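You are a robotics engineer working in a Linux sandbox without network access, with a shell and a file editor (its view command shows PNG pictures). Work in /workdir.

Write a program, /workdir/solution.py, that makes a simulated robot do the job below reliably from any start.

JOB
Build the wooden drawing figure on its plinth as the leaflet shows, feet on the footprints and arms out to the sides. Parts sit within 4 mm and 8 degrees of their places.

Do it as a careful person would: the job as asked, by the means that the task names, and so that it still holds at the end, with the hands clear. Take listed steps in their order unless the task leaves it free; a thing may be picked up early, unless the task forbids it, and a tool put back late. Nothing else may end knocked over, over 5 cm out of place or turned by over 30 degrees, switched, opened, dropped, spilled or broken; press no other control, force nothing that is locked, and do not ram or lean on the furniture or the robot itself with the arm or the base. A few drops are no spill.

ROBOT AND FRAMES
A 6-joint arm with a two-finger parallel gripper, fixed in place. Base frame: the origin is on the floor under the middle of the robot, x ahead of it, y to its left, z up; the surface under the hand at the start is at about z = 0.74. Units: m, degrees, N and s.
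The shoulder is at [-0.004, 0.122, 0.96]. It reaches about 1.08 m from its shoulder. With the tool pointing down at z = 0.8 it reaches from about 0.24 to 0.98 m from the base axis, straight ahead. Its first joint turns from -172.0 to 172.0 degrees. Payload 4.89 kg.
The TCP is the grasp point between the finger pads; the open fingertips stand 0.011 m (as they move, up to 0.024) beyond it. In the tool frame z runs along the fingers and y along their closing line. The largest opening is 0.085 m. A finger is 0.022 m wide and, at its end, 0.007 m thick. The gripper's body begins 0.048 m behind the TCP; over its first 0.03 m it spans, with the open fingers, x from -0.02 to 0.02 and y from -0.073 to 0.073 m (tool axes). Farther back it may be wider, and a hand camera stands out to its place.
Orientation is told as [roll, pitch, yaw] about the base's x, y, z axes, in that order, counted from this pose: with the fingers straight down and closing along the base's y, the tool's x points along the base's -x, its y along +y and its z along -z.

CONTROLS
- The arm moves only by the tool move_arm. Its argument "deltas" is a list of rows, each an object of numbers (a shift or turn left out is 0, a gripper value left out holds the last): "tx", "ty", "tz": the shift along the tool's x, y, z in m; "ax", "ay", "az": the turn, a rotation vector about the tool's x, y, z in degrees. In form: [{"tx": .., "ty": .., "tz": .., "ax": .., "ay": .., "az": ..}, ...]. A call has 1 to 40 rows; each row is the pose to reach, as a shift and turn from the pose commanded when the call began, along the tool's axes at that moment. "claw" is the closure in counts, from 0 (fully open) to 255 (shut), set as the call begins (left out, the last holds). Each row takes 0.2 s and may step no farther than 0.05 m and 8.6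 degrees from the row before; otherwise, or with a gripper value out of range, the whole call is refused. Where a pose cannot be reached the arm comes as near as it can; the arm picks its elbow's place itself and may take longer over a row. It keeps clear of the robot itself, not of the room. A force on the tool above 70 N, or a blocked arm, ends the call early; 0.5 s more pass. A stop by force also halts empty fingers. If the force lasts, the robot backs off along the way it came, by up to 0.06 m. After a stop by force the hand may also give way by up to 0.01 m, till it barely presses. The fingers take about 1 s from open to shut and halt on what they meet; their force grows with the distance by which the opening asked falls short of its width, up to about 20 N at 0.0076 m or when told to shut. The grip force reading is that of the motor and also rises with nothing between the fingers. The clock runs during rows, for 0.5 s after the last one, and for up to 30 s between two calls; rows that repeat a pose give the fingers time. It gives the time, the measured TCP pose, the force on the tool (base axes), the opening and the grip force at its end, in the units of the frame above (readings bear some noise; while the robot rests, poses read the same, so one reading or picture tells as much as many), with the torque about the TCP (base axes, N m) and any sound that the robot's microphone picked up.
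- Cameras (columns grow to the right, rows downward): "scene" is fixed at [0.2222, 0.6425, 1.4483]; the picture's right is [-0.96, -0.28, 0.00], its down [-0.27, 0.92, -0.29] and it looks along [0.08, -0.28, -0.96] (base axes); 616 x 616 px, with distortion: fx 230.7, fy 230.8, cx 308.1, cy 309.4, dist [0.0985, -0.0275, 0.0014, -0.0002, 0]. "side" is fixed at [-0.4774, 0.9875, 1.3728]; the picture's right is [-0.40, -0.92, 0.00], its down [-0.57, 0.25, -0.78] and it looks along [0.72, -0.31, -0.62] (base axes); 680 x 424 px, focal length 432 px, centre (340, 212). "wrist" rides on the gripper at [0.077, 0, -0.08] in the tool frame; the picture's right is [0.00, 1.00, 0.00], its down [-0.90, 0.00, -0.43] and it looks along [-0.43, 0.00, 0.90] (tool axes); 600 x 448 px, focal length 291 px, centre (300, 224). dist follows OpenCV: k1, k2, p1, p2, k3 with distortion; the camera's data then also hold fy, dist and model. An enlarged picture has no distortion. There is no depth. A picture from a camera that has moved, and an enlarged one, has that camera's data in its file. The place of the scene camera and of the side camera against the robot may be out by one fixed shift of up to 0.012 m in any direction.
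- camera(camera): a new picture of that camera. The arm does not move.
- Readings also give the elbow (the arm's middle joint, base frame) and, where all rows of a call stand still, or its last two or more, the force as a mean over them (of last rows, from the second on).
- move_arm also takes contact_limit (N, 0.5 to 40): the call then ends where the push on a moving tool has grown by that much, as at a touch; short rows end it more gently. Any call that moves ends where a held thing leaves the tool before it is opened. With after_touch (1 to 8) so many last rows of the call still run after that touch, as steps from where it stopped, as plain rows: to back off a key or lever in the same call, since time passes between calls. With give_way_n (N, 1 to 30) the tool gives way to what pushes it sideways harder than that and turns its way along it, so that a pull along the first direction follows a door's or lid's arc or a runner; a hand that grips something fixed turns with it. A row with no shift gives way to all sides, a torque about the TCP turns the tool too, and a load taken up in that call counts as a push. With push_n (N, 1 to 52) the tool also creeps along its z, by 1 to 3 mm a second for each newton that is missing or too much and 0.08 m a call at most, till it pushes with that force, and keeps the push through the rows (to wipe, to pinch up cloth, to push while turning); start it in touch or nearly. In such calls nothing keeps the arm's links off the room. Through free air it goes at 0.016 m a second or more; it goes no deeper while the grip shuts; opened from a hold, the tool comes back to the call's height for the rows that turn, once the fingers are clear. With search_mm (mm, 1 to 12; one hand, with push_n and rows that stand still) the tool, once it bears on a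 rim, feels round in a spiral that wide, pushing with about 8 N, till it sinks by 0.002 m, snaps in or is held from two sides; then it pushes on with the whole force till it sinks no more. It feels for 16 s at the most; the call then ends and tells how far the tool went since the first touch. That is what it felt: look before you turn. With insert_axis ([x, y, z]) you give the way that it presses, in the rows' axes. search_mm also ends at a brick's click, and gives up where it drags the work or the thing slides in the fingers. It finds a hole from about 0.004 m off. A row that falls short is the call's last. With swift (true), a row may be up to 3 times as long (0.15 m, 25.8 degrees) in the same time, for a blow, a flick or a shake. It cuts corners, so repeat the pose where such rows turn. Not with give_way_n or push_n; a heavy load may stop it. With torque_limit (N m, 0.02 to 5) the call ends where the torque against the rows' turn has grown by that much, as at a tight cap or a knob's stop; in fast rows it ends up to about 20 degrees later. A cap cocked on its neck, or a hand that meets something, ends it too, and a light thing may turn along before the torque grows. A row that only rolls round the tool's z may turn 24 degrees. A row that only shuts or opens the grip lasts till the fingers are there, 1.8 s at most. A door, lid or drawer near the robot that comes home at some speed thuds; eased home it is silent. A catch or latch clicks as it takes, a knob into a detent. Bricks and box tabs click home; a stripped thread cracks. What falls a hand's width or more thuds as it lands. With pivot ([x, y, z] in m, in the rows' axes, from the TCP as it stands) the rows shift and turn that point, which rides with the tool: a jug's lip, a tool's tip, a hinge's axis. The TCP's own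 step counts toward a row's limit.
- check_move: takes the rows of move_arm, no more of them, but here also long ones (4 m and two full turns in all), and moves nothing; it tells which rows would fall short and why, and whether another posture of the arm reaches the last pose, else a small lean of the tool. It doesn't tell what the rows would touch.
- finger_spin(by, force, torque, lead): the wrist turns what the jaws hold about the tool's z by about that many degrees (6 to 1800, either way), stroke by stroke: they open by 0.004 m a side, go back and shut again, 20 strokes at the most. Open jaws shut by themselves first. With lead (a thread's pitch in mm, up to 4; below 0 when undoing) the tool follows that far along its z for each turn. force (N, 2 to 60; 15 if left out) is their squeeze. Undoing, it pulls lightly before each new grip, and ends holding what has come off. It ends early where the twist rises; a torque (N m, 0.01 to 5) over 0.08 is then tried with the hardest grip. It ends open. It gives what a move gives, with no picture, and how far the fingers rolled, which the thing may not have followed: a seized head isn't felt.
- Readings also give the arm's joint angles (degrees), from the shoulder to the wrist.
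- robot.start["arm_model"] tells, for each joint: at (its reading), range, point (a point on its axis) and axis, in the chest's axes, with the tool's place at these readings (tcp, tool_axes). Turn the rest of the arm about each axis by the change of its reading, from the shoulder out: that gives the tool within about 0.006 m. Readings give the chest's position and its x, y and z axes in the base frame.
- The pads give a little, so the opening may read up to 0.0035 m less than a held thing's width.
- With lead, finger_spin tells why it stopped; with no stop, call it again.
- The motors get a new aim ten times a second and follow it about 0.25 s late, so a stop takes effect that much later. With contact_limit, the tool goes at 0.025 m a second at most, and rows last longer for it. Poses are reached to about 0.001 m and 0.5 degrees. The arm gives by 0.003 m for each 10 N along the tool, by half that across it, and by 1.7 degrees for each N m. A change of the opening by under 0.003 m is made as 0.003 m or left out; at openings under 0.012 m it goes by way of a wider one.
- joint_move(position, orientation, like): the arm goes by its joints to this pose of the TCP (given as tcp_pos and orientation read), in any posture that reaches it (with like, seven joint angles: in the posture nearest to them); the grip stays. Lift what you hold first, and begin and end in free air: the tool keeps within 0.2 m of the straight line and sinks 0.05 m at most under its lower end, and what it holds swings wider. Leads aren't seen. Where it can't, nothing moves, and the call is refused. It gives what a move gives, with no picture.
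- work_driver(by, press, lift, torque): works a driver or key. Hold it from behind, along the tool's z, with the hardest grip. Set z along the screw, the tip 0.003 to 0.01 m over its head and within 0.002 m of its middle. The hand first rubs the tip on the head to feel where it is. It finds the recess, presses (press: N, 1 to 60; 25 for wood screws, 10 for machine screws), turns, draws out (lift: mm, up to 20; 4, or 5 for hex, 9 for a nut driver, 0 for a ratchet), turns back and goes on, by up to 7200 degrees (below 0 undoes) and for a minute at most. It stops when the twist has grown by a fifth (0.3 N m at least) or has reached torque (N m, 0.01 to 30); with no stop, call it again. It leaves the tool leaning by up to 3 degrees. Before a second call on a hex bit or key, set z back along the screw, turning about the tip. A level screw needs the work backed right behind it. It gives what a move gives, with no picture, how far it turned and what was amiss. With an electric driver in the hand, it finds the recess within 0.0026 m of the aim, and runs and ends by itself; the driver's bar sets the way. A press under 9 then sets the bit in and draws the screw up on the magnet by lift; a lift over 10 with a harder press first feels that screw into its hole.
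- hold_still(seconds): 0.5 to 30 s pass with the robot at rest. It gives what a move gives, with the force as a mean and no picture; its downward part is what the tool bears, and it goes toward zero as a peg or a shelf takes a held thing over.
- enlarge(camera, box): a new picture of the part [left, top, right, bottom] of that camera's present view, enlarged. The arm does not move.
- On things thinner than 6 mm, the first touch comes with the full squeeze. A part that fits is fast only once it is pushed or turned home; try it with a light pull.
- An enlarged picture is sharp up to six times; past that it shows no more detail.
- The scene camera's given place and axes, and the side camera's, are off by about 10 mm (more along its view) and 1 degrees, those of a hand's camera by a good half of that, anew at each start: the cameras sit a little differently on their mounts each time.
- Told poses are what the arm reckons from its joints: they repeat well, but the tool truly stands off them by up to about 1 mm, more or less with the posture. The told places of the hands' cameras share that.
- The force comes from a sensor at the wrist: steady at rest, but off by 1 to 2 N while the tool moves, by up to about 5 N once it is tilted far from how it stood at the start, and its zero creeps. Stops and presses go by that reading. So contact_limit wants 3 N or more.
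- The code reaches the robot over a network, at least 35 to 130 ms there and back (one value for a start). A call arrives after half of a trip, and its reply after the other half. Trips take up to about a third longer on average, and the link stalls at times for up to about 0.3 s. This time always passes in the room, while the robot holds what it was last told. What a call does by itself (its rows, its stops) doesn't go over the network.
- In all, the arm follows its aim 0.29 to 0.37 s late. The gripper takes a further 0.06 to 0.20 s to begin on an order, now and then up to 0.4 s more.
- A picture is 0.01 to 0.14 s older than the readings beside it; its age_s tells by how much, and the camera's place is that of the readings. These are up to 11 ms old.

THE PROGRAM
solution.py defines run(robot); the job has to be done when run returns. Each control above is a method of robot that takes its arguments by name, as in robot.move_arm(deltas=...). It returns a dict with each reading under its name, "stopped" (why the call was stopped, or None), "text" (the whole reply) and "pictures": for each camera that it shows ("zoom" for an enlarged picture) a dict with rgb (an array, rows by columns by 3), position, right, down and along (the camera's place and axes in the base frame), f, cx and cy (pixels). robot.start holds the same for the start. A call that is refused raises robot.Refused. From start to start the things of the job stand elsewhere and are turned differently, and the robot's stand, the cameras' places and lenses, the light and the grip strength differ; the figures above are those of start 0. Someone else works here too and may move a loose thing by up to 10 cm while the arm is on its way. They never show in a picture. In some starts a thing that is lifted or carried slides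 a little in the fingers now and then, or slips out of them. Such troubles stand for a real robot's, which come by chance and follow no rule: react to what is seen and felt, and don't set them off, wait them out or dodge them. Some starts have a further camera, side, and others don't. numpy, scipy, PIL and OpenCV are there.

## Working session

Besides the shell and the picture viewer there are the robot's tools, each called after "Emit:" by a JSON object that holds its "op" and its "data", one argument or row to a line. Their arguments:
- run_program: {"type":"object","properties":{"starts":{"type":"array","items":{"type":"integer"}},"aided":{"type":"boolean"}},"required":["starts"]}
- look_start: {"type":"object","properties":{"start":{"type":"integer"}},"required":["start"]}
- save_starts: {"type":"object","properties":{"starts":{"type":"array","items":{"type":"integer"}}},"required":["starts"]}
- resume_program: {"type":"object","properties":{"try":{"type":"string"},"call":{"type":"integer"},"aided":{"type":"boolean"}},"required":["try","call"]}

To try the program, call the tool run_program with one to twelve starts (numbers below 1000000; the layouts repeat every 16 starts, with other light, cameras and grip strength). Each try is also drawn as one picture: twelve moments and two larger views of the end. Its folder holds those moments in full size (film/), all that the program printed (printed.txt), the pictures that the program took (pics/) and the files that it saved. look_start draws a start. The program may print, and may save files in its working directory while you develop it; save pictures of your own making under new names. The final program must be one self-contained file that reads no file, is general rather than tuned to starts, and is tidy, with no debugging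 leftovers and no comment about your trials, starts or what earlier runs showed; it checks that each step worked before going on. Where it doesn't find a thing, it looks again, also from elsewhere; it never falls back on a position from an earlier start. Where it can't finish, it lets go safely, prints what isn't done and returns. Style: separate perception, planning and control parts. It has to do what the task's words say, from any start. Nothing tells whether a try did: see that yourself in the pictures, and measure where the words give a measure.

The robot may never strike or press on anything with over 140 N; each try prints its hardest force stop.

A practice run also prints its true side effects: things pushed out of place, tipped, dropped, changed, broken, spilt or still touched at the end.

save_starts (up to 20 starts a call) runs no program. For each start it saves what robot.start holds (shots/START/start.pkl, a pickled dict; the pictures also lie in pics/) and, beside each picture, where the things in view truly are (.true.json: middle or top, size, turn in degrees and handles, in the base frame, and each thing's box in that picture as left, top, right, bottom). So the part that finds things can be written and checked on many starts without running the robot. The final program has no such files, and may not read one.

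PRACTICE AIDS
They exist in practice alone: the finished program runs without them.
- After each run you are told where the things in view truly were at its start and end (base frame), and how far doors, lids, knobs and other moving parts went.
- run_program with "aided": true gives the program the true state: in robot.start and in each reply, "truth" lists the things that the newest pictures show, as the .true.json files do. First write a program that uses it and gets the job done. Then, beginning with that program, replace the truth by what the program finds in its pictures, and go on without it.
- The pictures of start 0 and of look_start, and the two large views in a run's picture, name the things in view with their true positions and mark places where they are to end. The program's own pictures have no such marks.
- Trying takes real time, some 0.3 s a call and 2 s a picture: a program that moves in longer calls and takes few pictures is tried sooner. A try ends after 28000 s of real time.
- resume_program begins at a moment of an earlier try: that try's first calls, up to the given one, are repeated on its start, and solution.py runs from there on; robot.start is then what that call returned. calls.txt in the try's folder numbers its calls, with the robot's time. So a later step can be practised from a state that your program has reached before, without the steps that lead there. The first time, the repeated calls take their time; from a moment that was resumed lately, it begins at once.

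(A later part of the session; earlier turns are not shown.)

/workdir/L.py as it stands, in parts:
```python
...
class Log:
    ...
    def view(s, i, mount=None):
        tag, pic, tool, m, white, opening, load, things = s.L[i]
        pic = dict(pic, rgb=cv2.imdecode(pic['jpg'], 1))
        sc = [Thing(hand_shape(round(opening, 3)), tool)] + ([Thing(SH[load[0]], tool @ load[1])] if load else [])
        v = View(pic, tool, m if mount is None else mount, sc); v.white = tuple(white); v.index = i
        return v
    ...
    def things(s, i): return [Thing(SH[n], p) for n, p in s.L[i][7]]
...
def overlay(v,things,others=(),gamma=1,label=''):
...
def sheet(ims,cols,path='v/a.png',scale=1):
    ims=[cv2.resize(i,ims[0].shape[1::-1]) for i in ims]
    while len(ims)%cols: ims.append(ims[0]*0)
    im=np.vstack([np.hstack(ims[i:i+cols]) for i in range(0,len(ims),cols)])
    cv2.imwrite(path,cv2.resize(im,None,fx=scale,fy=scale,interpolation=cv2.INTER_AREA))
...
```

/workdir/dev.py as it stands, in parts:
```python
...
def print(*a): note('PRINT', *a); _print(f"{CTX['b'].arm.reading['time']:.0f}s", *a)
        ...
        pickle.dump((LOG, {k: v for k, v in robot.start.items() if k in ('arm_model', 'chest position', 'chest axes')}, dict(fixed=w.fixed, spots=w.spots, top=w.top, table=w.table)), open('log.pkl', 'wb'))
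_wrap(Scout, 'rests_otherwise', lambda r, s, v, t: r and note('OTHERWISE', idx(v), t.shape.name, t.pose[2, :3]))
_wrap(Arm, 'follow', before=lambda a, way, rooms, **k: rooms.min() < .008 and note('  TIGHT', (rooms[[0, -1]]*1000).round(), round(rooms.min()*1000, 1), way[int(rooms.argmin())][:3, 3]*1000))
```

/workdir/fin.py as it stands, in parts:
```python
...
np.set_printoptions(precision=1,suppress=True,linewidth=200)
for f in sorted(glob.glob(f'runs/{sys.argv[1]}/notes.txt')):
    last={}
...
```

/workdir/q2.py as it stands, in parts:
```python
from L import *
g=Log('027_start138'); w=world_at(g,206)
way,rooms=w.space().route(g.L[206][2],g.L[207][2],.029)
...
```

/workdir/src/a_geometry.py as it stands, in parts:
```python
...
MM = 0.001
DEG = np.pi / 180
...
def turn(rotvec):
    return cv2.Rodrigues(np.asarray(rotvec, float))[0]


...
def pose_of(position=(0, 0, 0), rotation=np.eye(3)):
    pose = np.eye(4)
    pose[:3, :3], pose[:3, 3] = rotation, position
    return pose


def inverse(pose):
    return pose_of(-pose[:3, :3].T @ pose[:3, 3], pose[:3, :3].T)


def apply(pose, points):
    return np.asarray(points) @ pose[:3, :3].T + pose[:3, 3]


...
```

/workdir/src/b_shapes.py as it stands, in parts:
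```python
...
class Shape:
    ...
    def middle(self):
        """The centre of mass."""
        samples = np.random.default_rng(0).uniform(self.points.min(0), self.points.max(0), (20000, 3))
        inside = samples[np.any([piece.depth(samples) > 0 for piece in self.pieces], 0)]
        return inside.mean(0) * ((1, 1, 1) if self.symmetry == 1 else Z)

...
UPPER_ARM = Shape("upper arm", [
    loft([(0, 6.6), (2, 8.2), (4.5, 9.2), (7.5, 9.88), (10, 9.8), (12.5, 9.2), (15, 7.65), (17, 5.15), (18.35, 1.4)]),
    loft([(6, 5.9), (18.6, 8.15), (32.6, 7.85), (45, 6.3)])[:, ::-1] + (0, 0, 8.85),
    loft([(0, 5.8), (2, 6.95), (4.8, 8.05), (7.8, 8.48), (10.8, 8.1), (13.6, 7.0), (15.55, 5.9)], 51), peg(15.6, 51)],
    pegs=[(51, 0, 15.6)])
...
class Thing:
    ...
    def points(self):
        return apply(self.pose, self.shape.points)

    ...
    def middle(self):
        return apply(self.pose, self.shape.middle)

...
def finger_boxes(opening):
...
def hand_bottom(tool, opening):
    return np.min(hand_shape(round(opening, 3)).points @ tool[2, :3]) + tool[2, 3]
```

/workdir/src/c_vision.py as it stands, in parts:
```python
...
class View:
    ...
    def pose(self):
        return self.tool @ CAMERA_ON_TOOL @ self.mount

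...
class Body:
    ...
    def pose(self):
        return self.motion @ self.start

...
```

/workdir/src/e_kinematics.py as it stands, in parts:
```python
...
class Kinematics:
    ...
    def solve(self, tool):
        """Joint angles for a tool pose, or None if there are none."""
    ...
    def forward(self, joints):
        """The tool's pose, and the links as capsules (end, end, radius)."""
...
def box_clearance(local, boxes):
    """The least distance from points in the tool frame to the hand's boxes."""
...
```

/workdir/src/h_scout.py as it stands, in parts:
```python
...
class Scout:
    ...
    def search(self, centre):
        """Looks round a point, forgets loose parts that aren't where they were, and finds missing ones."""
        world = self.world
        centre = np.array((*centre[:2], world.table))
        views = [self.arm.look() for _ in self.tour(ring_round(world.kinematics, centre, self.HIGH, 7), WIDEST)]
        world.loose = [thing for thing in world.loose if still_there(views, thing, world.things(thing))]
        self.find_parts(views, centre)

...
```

View /workdir/v/a.png

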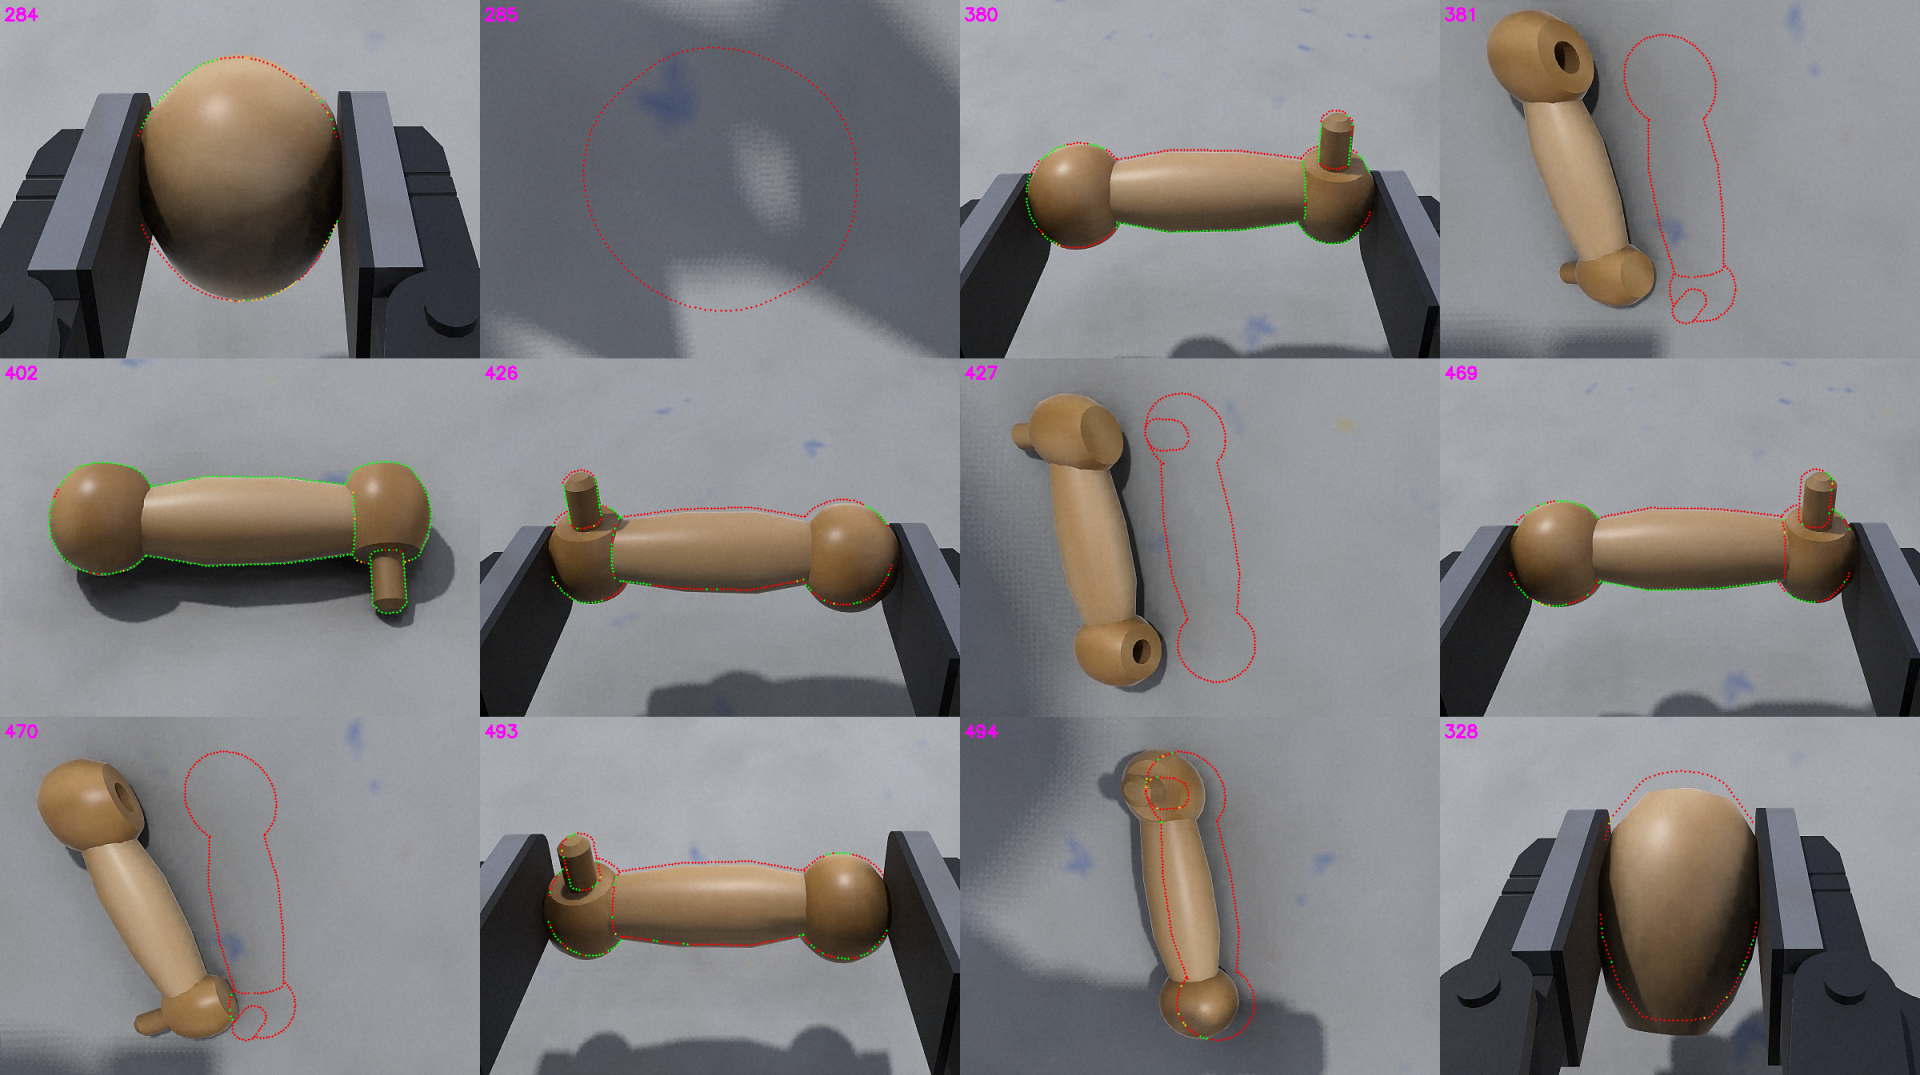

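```bash
cd /workdir && cat > e9.py <<'E'
from L import *
import re
rows=[]
for f in sorted(glob.glob('runs/0[123]*/log.pkl')):
    r=f.split('/')[1]
    if r[:3]<'019' : continue
    try: g=Log(r)
    except Exception as e: continue
    N=open(f.replace('log.pkl','notes.txt')).read().split('\n')
    for i,l in enumerate(g.L):
        if l[0].startswith('check_grasp/set_down') and l[6] and i+1<len(g.L):
            load=g.load(i); T=Thing(load.shape,l[2]@load.pose)
            tilt=np.degrees(np.arccos(T.pose[2,2])); fall=(T.points[:,2].min()-g.misc['table']-.03)*1000
            lean=np.degrees(np.arccos(-l[2][2,2]))
            k=next((k for k,n in enumerate(N) if f'|{i+1}]' in n and ('held' in n or 'SLID' in n)),None)
            if k is None: continue
            out='?'
            for m in range(k,len(N)):
                if 'locate' in N[m] and ' '+load.shape.name+' [' in N[m]:
                    out=' '.join(N[m].split()[-2:])+(' OTHERWISE' if 'OTHERWISE' in N[m-1] else ''); break
                if 'OTHERWISE' in N[m]: out='OTHERWISE'; break
            stop=[re.search(r'row (\d+)',n)[1] for n in N[k:k+3] if 'STOP' in n and 'row' in n]
            rows.append((load.shape.name,round(tilt),round(fall,1),round(lean),round(l[5]*1000),N[k].split()[1],stop,out,r,i))
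for x in sorted(rows):
    if x[8]!='027_start138' or x[0]!='foot': print(*x)
E
python3 e9.py
```

```text
chest 0 -0.3 20 33 held ['11'] 0.88 0.87 026_start134 65
chest 0 -0.1 10 14 held ['11'] 0.85 0.87 031_start133 59
chest 0 -0.0 60 15 held ['9'] 0.75 0.82 024_start120 144
chest 0 0.2 67 15 held ['12'] 0.87 0.85 021_start118 179
chest 0 0.3 20 33 held ['10'] 0.82 0.88 031_start150 68
chest 0 0.4 67 15 held ['11'] OTHERWISE 033_start154 115
chest 0 0.5 10 15 held ['11'] 0.83 0.9 023_start117 65
chest 87 -0.1 11 41 SLID ['7'] 0.78 0.81 024_start120 91
chest 87 0.1 3 77 held [] 0.82 0.85 021_start118 174
chest 87 0.2 10 78 held ['11'] 0.72 0.8 021_start118 88
foot 0 -1.0 3 42 held ['9'] 0.8 0.9 031_start154 82
foot 0 -0.7 45 21 held ['10'] 0.94 0.92 022_start140 91
foot 0 -0.4 2 42 held ['11'] 0.95 0.95 022_start140 99
foot 0 -0.1 4 42 held ['11'] 0.94 0.96 031_start154 98
foot 0 -0.1 5 42 held ['11'] 0.86 0.85 031_start154 90
foot 0 -0.1 19 42 SLID ['11'] 0.94 0.93 031_start156 84
foot 0 -0.0 3 42 held ['10'] 0.94 0.93 019_start100 107
foot 0 0.1 0 42 held ['10'] 0.92 0.97 019_start99 86
foot 0 0.3 10 21 held ['8'] 0.56 0.66 024_start120 618
foot 20 -0.3 71 15 SLID ['8'] 0.67 0.74 024_start120 532
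foot 20 -0.2 64 21 held ['9'] 0.66 0.64 024_start120 855
foot 20 -0.1 51 21 held ['11'] 0.91 0.97 026_start125 113
foot 20 -0.1 67 21 held ['6'] 0.13 0.13 024_start120 773
foot 20 0.0 65 42 held ['9'] 0.94 0.93 033_start154 158
foot 20 0.4 60 42 held ['11'] 0.78 0.98 019_start97 97
forearm 0 -0.4 26 8 SLID ['7'] 0.88 0.93 022_start140 216
forearm 0 -0.3 56 14 held ['12'] 0.95 0.92 031_start154 293
forearm 0 -0.2 3 8 held [] 0.93 0.91 021_start118 278
forearm 0 -0.2 56 14 held ['10'] 0.87 0.84 031_start156 235
forearm 0 -0.1 0 8 held [] 0.85 0.79 021_start122 189
forearm 0 -0.1 7 8 held ['11'] OTHERWISE 024_start120 50
forearm 0 -0.0 2 8 held ['6'] 0.91 0.95 026_start127 215
forearm 0 0.0 56 14 held ['11'] 0.91 0.92 027_start130 247
forearm 0 0.0 63 14 held ['12'] 0.83 0.79 021_start118 262
forearm 0 0.1 29 8 held [] 0.08 0.02 021_start124 243
forearm 0 0.2 0 8 held ['13'] 0.9 0.86 021_start122 181
forearm 0 0.2 1 8 held [] 0.85 0.79 021_start122 197
forearm 0 0.2 1 8 held [] 0.95 0.96 021_start118 270
forearm 0 0.3 29 8 held [] 0.9 0.82 021_start124 275
forearm 0 0.5 10 8 held ['12'] OTHERWISE 033_start154 9
forearm 0 0.5 64 13 held [] 0.97 0.95 021_start124 267
forearm 0 0.6 22 15 SLID ['13'] 0.9 0.88 031_start156 214
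forearm 94 0.2 10 15 held ['12'] 0.91 0.98 031_start156 230
forearm 94 0.5 0 15 held [] 0.95 0.97 021_start118 257
forearm 95 -0.9 0 15 held ['11'] 0.98 0.98 031_start154 288
head 0 -0.3 0 29 held ['11'] 0.85 0.9 026_start126 66
head 0 -0.3 70 28 held [] 0.92 0.94 019_start100 234
head 0 -0.2 10 28 SLID ['12'] 0.98 0.99 022_start140 170
head 0 -0.2 67 29 SLID ['12'] 0.85 0.96 024_start120 158
head 0 -0.2 70 29 held ['11'] 0.93 0.98 033_start154 357
head 0 -0.1 51 29 held ['11'] 0.94 0.98 027_start129 162
head 0 -0.1 61 29 held ['12'] 0.95 0.97 023_start121 156
head 0 0.2 69 29 held ['10'] 0.0 0.0 033_start154 284
head 79 1.0 71 29 SLID ['5'] 0.0 0.0 033_start154 328
pelvis 0 -0.4 20 32 held ['10'] 0.91 0.92 031_start154 65
pelvis 0 0.1 0 22 held ['8'] 0.84 0.85 019_start97 92
pelvis 0 0.1 30 22 held ['10'] 0.87 0.84 026_start125 219
pelvis 0 0.4 19 32 held ['10'] 0.9 0.93 021_start122 65
pelvis 20 -0.2 59 54 held ['10'] 0.91 0.91 020_start96 24
pelvis 20 -0.1 58 54 held ['9'] 0.9 0.89 019_start96 183
pelvis 20 -0.1 69 54 held ['9'] 0.93 0.91 033_start154 261
pelvis 20 0.6 69 54 held ['14'] 0.78 0.83 019_start100 194
pelvis 99 0.4 7 53 held ['11'] 0.9 0.93 019_start96 178
pelvis 99 0.4 7 53 held ['11'] 0.93 0.94 019_start96 155
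shin 0 -0.4 56 16 SLID ['11'] 0.89 0.95 033_start154 219
shin 0 -0.3 1 18 held ['10'] 0.97 0.98 021_start112 110
shin 0 -0.2 66 18 held ['10'] 0.95 0.96 026_start134 123
shin 0 -0.1 57 17 SLID ['11'] 0.91 0.93 026_start127 112
shin 0 0.0 66 18 held ['11'] 0.94 0.94 021_start118 123
shin 0 0.2 66 18 held ['9'] 0.94 0.95 033_start154 179
shin 0 0.3 56 18 held ['12'] 0.97 0.97 021_start112 129
shin 0 0.5 57 16 SLID ['11'] 0.93 0.93 033_start154 193
shin 0 0.5 66 18 held ['8'] 0.93 0.96 031_start150 105
shin 86 0.2 1 18 held ['14'] 0.91 1.0 021_start112 124
shin 110 -0.3 0 18 held ['9'] OTHERWISE 033_start154 172
thigh 0 -0.3 65 23 held ['9'] 0.93 0.92 031_start133 133
thigh 0 -0.1 47 23 held ['10'] 0.85 0.83 033_start154 247
thigh 0 -0.1 65 23 held ['10'] 0.92 0.93 026_start134 151
thigh 0 0.0 1 23 SLID ['11'] 0.95 0.96 027_start130 113
thigh 0 0.0 65 23 held ['7'] 0.82 0.98 031_start150 133
thigh 0 0.1 65 23 held ['13'] 0.9 0.89 026_start125 183
thigh 0 0.1 65 24 held ['9'] 0.92 0.97 033_start154 233
thigh 0 0.2 65 23 held ['11'] 0.92 0.91 021_start118 151
thigh 0 0.5 53 23 held ['11'] 0.89 0.92 022_start115 143
thigh 85 -0.5 0 23 held ['9'] 0.97 0.94 026_start134 146
thigh 86 -0.3 0 23 held ['12'] 0.95 0.94 021_start118 146
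thigh 86 -0.0 0 23 held ['13'] 0.92 0.97 031_start150 128
upper arm 0 -0.6 10 69 held ['9'] 0.82 0.94 031_start150 73
upper arm 0 -0.4 0 16 held ['13'] 0.9 0.92 031_start132 68
upper arm 0 -0.4 10 70 held ['12'] 0.97 0.95 026_start134 70
upper arm 0 -0.4 20 16 held ['11'] 0.86 0.88 026_start125 73
upper arm 0 -0.3 20 15 held [] ? 019_start100 313
upper arm 0 -0.1 10 70 SLID ['14'] 0.76 0.76 023_start114 163
upper arm 0 0.2 0 16 held [] 0.87 0.89 019_start100 73
upper arm 0 0.2 0 16 held [] 0.9 0.94 022_start116 68
upper arm 0 0.2 1 16 held [] 0.86 0.86 021_start118 205
upper arm 0 0.3 20 16 held ['13'] 0.78 0.72 021_start118 83
upper arm 0 2.7 6 16 SLID ['4'] OTHERWISE 024_start120 57
upper arm 0 4.6 8 16 held [] 0.88 0.88 023_start114 149
upper arm 20 -0.3 63 69 held ['11'] 0.96 0.98 033_start154 493
upper arm 20 -0.3 70 69 SLID ['9'] 0.2 0.22 024_start120 281
upper arm 20 -0.2 8 16 SLID [] 0.91 0.93 026_start127 183
upper arm 20 0.2 13 69 held ['10'] 0.19 0.2 024_start120 225
upper arm 20 0.6 6 16 held ['14'] 0.96 0.95 026_start125 254
upper arm 20 0.9 18 70 held [] 0.2 0.23 024_start120 252
upper arm 20 1.8 20 70 held [] 0.9 0.91 024_start120 332
upper arm 20 2.2 19 70 held [] 0.04 0.05 024_start120 174
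upper arm 20 4.5 33 70 held [] 0.92 0.91 023_start114 194
upper arm 20 5.4 32 70 held [] 0.95 0.94 027_start130 194
upper arm 20 7.3 40 70 SLID [] 0.96 0.94 031_start154 232
upper arm 20 7.3 50 70 held [] 0.8 0.93 019_start100 306
upper arm 20 7.5 51 70 held [] 0.95 0.98 021_start124 181
upper arm 20 7.6 51 69 held [] 0.18 0.19 031_start154 208
upper arm 20 7.9 51 70 held [] 0.98 0.99 032_start154 38
upper arm 20 8.7 59 70 held [] OTHERWISE 033_start154 120
upper arm 20 8.8 61 69 held [] 0.91 0.89 022_start113 198
upper arm 20 9.4 71 69 held ['6'] 0.11 0.11 033_start154 469
upper arm 20 9.5 71 70 held ['4'] 0.13 0.11 033_start154 380
upper arm 20 9.6 67 70 held [] 0.19 0.19 024_start120 198
upper arm 20 9.6 72 70 SLID ['11'] 0.18 0.18 024_start120 308
upper arm 20 10.0 71 69 SLID ['14'] 0.08 0.07 033_start154 426
upper arm 103 -0.3 6 70 SLID [] 0.58 0.58 022_start113 161
upper arm 105 -0.2 15 16 held [] 0.97 0.98 027_start138 210
upper arm 107 0.0 11 69 SLID ['12'] 0.88 0.93 023_start114 189
upper arm 109 0.0 3 69 held [] 0.97 0.97 027_start130 189
upper arm 109 0.1 1 69 held ['11'] 0.93 0.9 022_start113 193
upper arm 110 -0.0 20 16 held [] 0.96 0.98 032_start154 33
upper arm 110 0.0 30 69 held [] 0.83 0.95 021_start124 176
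upper arm 110 0.1 2 69 held ['12'] 0.78 0.93 019_start100 301
```

```bash
cd /workdir && cat > q.py <<'E'
from L import *
g=Log('033_start154')
B=pose_of((.358,.589,.74),turn(Z*-45*DEG))
board=apply(B,np.array([(x,y,z) for x in np.arange(-.105,.106,.003) for y in np.arange(-.055,.056,.003) for z in (.012,)]))
for i,p,op in ((380,(205.4,532.7,762.3),.0697),(469,(204.8,533.3,761.9),.0694),(402,(223.8,523.6,761.9),.0823),(449-1,(280.9,455,761.6),.0847),(426,(261.4,469.1,757.4),.0694)):
    T=pose_of(np.array(p)*MM,g.L[i][2][:3,:3]); j=g.kin.solve(T); _,links=g.kin.forward(j)
    print(i,g.L[i][0][:12],'z',T[:3,2],'x',T[:3,0],'y',T[:3,1],np.degrees(j))
    print('   bottom',(hand_bottom(T,op)-.74)*1000,'links',np.array([min(a[2],b[2])-r-.74 for a,b,r in links])*1000,'board',box_clearance(apply(inverse(T),board),finger_boxes(op))*1000, 'fixed',box_clearance(apply(inverse(T),g.misc['fixed']),finger_boxes(op))*1000)
    print('   ',[ (a*1000).round().tolist() for a,b,r in links[1:5]])
E
python3 q.py
```

```text
380 check_grasp/ z [-0.9   0.29 -0.33] x [-0.31  0.11  0.94] y [ 0.31  0.95 -0.01] [ 38.66  46.   101.15  89.41  37.79  27.2 ]
   bottom 6.327112786008948 links [155.1  131.01 138.01  53.46  17.54 101.08  64.62] board 5.753747288293605 fixed 7.403709271587358
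    [[295.0, 196.0, 1255.0], [476.0, 310.0, 926.0], [371.0, 420.0, 947.0], [445.0, 454.0, 850.0]]
469 check_grasp/ z [-0.9   0.29 -0.33] x [-0.31  0.12  0.94] y [ 0.31  0.95 -0.01] [ 38.83  45.97 101.11  89.73  37.97  27.61]
   bottom 5.707921400823657 links [155.1  131.42 138.42  54.24  17.73 100.95  64.7 ] board 5.788082092860705 fixed 7.34807629779068
    [[294.0, 197.0, 1255.0], [475.0, 311.0, 926.0], [370.0, 421.0, 947.0], [445.0, 456.0, 851.0]]
402 take/carry_o z [-0.92  0.19 -0.34] x [-0.33  0.11  0.94] y [ 0.22  0.97 -0.04] [38.38 47.75 95.51 83.02 43.74 24.73]
   bottom 5.664977297039631 links [155.1  136.78 143.78  57.    19.09 101.3   65.82] board 3.690148420362544 fixed 5.384721344719363
    [[302.0, 201.0, 1246.0], [502.0, 327.0, 932.0], [398.0, 438.0, 953.0], [469.0, 472.0, 854.0]]
448 take/carry_o z [-0.75  0.57 -0.34] x [-0.3   0.17  0.94] y [0.59 0.8  0.04] [ 23.14  40.53 115.54 102.37  35.24  28.7 ]
   bottom 5.674623676730217 links [155.1  129.87 136.87  56.3   18.6  100.91  65.35] board 12.827849300277986 fixed 15.524072429151786
    [[311.0, 115.0, 1283.0], [467.0, 154.0, 925.0], [394.0, 288.0, 945.0], [481.0, 303.0, 853.0]]
426 check_grasp/ z [-0.76  0.56 -0.33] x [-0.27  0.18  0.94] y [0.59 0.81 0.01] [ 25.71  41.51 115.57 103.23  33.68  30.7 ]
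   bottom 1.4157167389097225 links [155.1  122.31 129.31  48.57  12.65  96.21  59.73] board 12.983763574836841 fixed 15.734275445453985
    [[311.0, 128.0, 1278.0], [459.0, 172.0, 917.0], [380.0, 303.0, 938.0], [466.0, 321.0, 845.0]]
```

```bash
cd /workdir && grep -n "def survey_ground" -B1 -A36 src/d_survey.py; python3 - <<'E'
from L import *
for r in ('031_start154','031_start156','031_start132'):
    g=Log(r); f=g.misc['fixed']; h=(f[:,2]-g.misc['table'])*1000
    print(r,len(f),np.unique(h[h<30].round(),return_counts=True))
E
```

```text
203-
204:def survey_ground(views, table, parts, things):
205-    """Points on the low things among the parts, such as the peg board; bare places; and the top's corners."""
206-    cell, places = 5 * MM, np.array([part.middle[:2] for part in parts])
207-    grid = level_grid(places.mean(0), 0.6, cell, table + 0.6 * BOARD_HEIGHT)
208-    coloured, lit, count = np.zeros((3, *grid.shape[:2]), np.float32)
209-    for view in views:
210-        light, yellow, red = np.moveaxis(view.sample(view.tones(0.7), view.project(grid)), -1, 0)
211-        seen = in_sight(view, grid, things)
212-        coloured += seen & ((red > 0.09) | (yellow > 0.2))
213-        lit += seen & (np.abs(red) < 0.06) & (np.abs(yellow) < 0.1) & (light > -0.3)
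214-        count += seen
215-    raised = ndimage.binary_opening(ndimage.gaussian_filter(coloured - 0.45 * count, 0.8) > 0.01, iterations=2)
216-    outside = -inset(grid[..., :2], np.r_[places, places + 0.01, places - (0.01, 0)])
217-    clean = ndimage.binary_closing((lit > np.maximum(0.4 * count, 1)) | (outside < 0), iterations=3) & ~raised
218-    room = ndimage.distance_transform_edt(clean) * cell
219-    bare = ((room > 0.05) & (outside < 0.16))[::4, ::4]
220-    patches = ndimage.label(room > 0.02)[0]
221-    top = np.r_[grid[np.isin(patches, patches[(outside < 0) & (patches > 0)])][:, :2], places]
222-    return (grid[raised & (outside < 0.1)] * (1, 1, 0) + Z * (table + BOARD_HEIGHT),
223-            grid[::4, ::4][bare] * (1, 1, 0) + Z * table, top[ConvexHull(top).vertices])
224-
225-
226-def lengthwise(thing):
227-    """The rotation about the vertical that takes x along a thing's length, as seen from above."""
228-    length = np.linalg.svd((thing.points - thing.middle)[:, :2], full_matrices=False)[2][0]
229-    return turn(Z * np.arctan2(length[1], length[0]))
230-
231-
232-def rests_like(thing, table):
233-    """All the ways that a part could rest on the patch that the thing covers."""
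234-    def patch(other):
235-        local = other.points @ lengthwise(thing)
236-        return lengthwise(thing) @ (*(local.min(0) + local.max(0))[:2] / 2, max(local[:, 2].min(), table))
237-
238-    for rest, half in itertools.product(thing.shape.rests, (0, np.pi)):
239-        rotation = lengthwise(thing) @ turn(Z * half) @ lengthwise(Thing(thing.shape, rest)).T
240-        other = Thing(thing.shape, pose_of(Z * table, rotation) @ rest)
031_start154 4111 (array([ 0.,  3.,  7., 10., 12., 14., 17., 21., 24., 28.]), array([ 72,  71,   1,  71, 959,   1,  71,   1,  71,   1]))
031_start156 4014 (array([ 0.,  4.,  7., 11., 12., 14., 18., 25., 28.]), array([ 70,  69,   1,  69, 938,   1,  70,  69,   1]))
031_start132 3831 (array([ 0.,  4.,  7., 11., 12., 15., 19., 22., 26., 30.]), array([ 66,  65,   1,  65, 939,   1,  65,   1,  65,   1]))
```

```bash
cd /workdir && cat > q.py <<'E'
from L import *
g=Log('024_start120')
def ov(i):
    v=g.view(i); T=[t for t in g.things(i) if t.middle[2]<.8 and t.shape in (UPPER_ARM,)]
    l=g.load(i)
    if l: T=[Thing(l.shape,v.tool@l.pose)]; v.screens=v.screens[:1]
    return overlay(v,T,label=i)
sheet([ov(i) for i in (174,175,225,226,252,253,332,333)],4,scale=.7)
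E
python3 q.py; grep -n "|17[3-7]\]\|22[4-8]\]\|25[1-5]\]" runs/024_start120/notes.txt | cut -c1-170
```

```text
188:[1403|174]   locate [170, 171, 173] upper arm [-0.05 -0.05 -0.06] [ 0.04 -0.07  0.06] 0.89 0.88
189:[1408|174]   grip True 0.0695 0.0692 F [-2.96 -1.    1.25]
190:[1419|175]   held 174 [-0.12  0.02  0.34] rv [0.87 0.07 0.53] 0.66 210
191:[1426|175]   release F [-0.82 -0.31  1.38]
192:[1430|175] ===== right upper arm [0.5  0.37 0.75] cost 0.41 lean 0 -> 0 w 0.016100000000000003 to [0.65 0.5  0.99]
193:[1436|177]   locate [175, 176] upper arm [-0.11 -8.02 -0.78] [ 0.   -0.01 23.98] 0.04 0.05
194:[1436|177] PRINT Trouble: the upper arm is not where it was.
195:[1436|177] REVIEW [0.46 0.32 0.81]
232:[1678|224]   locate [222, 223] upper arm [0.55 0.15 0.75] [ 2.31 -0.11 -0.06] 0.96 0.96
233:[1684|225]   locate [222, 223, 224] upper arm [0.   0.04 0.01] [-0.41  0.02  0.04] 0.96 0.98
234:[1690|225]   grip True 0.0695 0.0692 F [ 0.19  0.65 -1.95]
235:[1704|226]   held 225 [-0.16  0.12  0.63] rv [-0.5   0.13  0.14] 0.59 199
236:[1710|226]   STOP stopped in row 10: the force on the tool changed by as much  [] 0.0693 [530.  321.  762.2] [0.9 0.3 0.9]
237:[1710|226]   release F [0.9 0.3 0.9]
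238:[1714|226] ===== left upper arm [0.52 0.33 0.75] cost 0.40 lean 0 -> 0 w 0.016100000000000003 to [0.65 0.42 0.99]
239:[1720|228]   locate [226, 227] upper arm [ 1.09 -7.29  1.05] [ -0.01  -0.03 -14.35] 0.19 0.2
240:[1720|228] PRINT Trouble: the upper arm is not where it was.
241:[1720|228] REVIEW [0.57 0.35 0.82]
257:[1822|251]   locate [249, 250] upper arm [ 0.71  1.43 -0.76] [1.91 0.13 0.15] 0.79 0.77
258:[1827|252]   locate [249, 250, 251] upper arm [ 0.01 -0.07 -0.09] [-0.33 -0.01 -0.08] 0.81 0.91
259:[1832|252]   grip True 0.0695 0.0692 F [-3.62 -0.21  0.99]
260:[1844|253]   held 252 [0.06 0.26 0.27] rv [0.16 0.   0.02] 0.65 203
261:[1850|253]   release F [-1.65  0.09  3.67]
262:[1854|253] ===== left upper arm [0.54 0.25 0.75] cost 0.40 lean 0 -> 0 w 0.016100000000000003 to [0.65 0.42 0.99]
263:[1860|255]   locate [253, 254] upper arm [ 0.92 -7.37 -0.32] [ 0.04 -0.03 -8.55] 0.2 0.23
264:[1860|255] PRINT Trouble: the upper arm is not where it was.
265:[1860|255] REVIEW [0.49 0.22 0.81]
```

View /workdir/v/a.png

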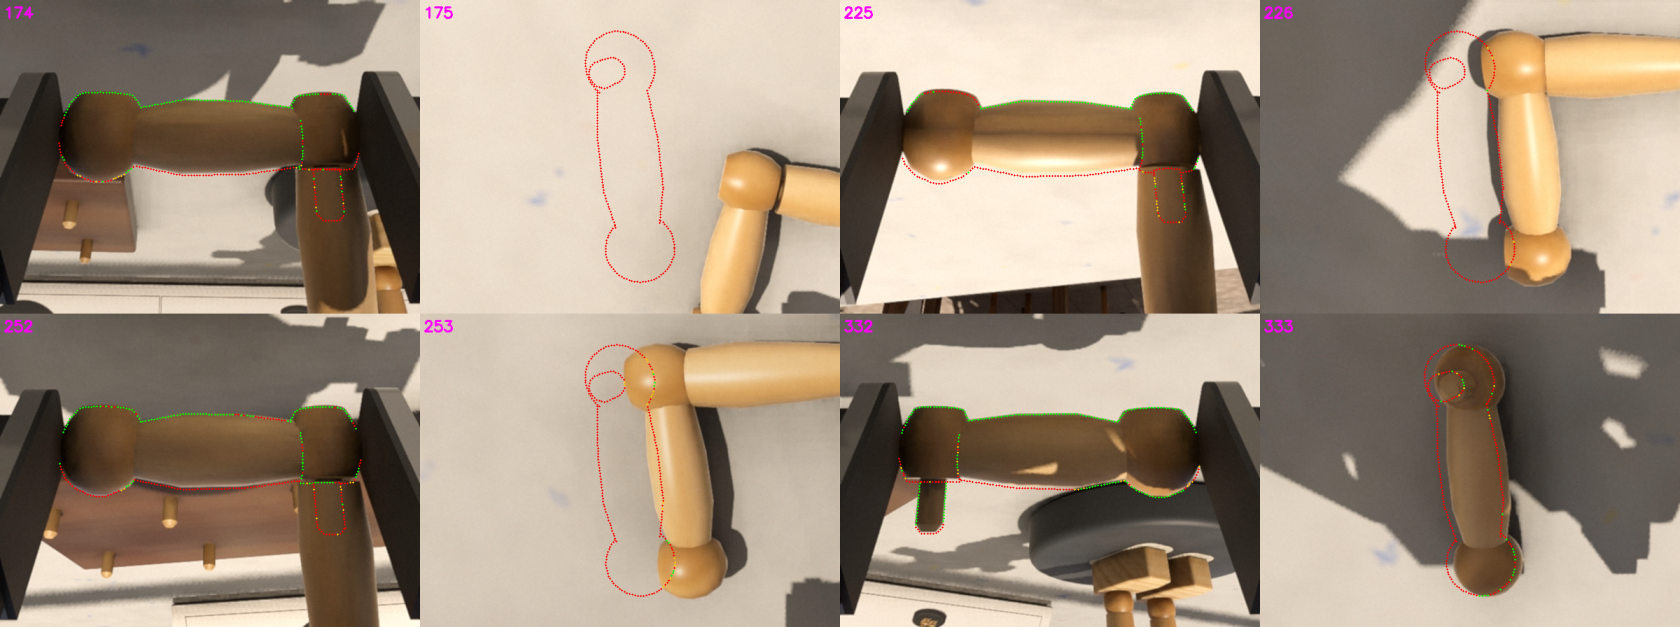

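```bash
cd /workdir && ls && cat build.sh && wc -l src/*.py
```

```text
L.py
build.sh
cal0.py
d1.py
d2.py
d3.py
d4.py
d5.py
d6.py
d7.py
d8.py
d9.py
dev.py
drop.py
e1.py
e2.py
e3.py
e4.py
e5.py
e6.py
e7.py
e8.py
e9.py
exp1.py
exp10.py
exp11.py
exp2.py
exp3.py
exp4.py
exp4r.py
exp5.py
exp6.py
exp7.py
exp8.py
exp9.py
exp_common.py
fin.py
fit0.py
lib0.py
mount004.npy
o1.txt
o2.txt
o3.txt
old
pics
q.py
q2.py
rect0.py
res.py
runs
sf.py
shape0.py
shape1.py
shots
show.py
skew.py
solution.py
src
start0
sub.py
t1.py
t2.py
t3.py
two.sh
v
way.pkl
way2.pkl
#!/bin/bash
cd /workdir; cat src/*.py "$@" > solution.py; python3 -c "import solution"
    97 src/a_geometry.py
   278 src/b_shapes.py
   324 src/c_vision.py
   368 src/d_survey.py
   208 src/e_kinematics.py
   238 src/f_grasps.py
   244 src/f_plan.py
   121 src/g_arm.py
   215 src/h_scout.py
   230 src/i_builder.py
  2323 total
```

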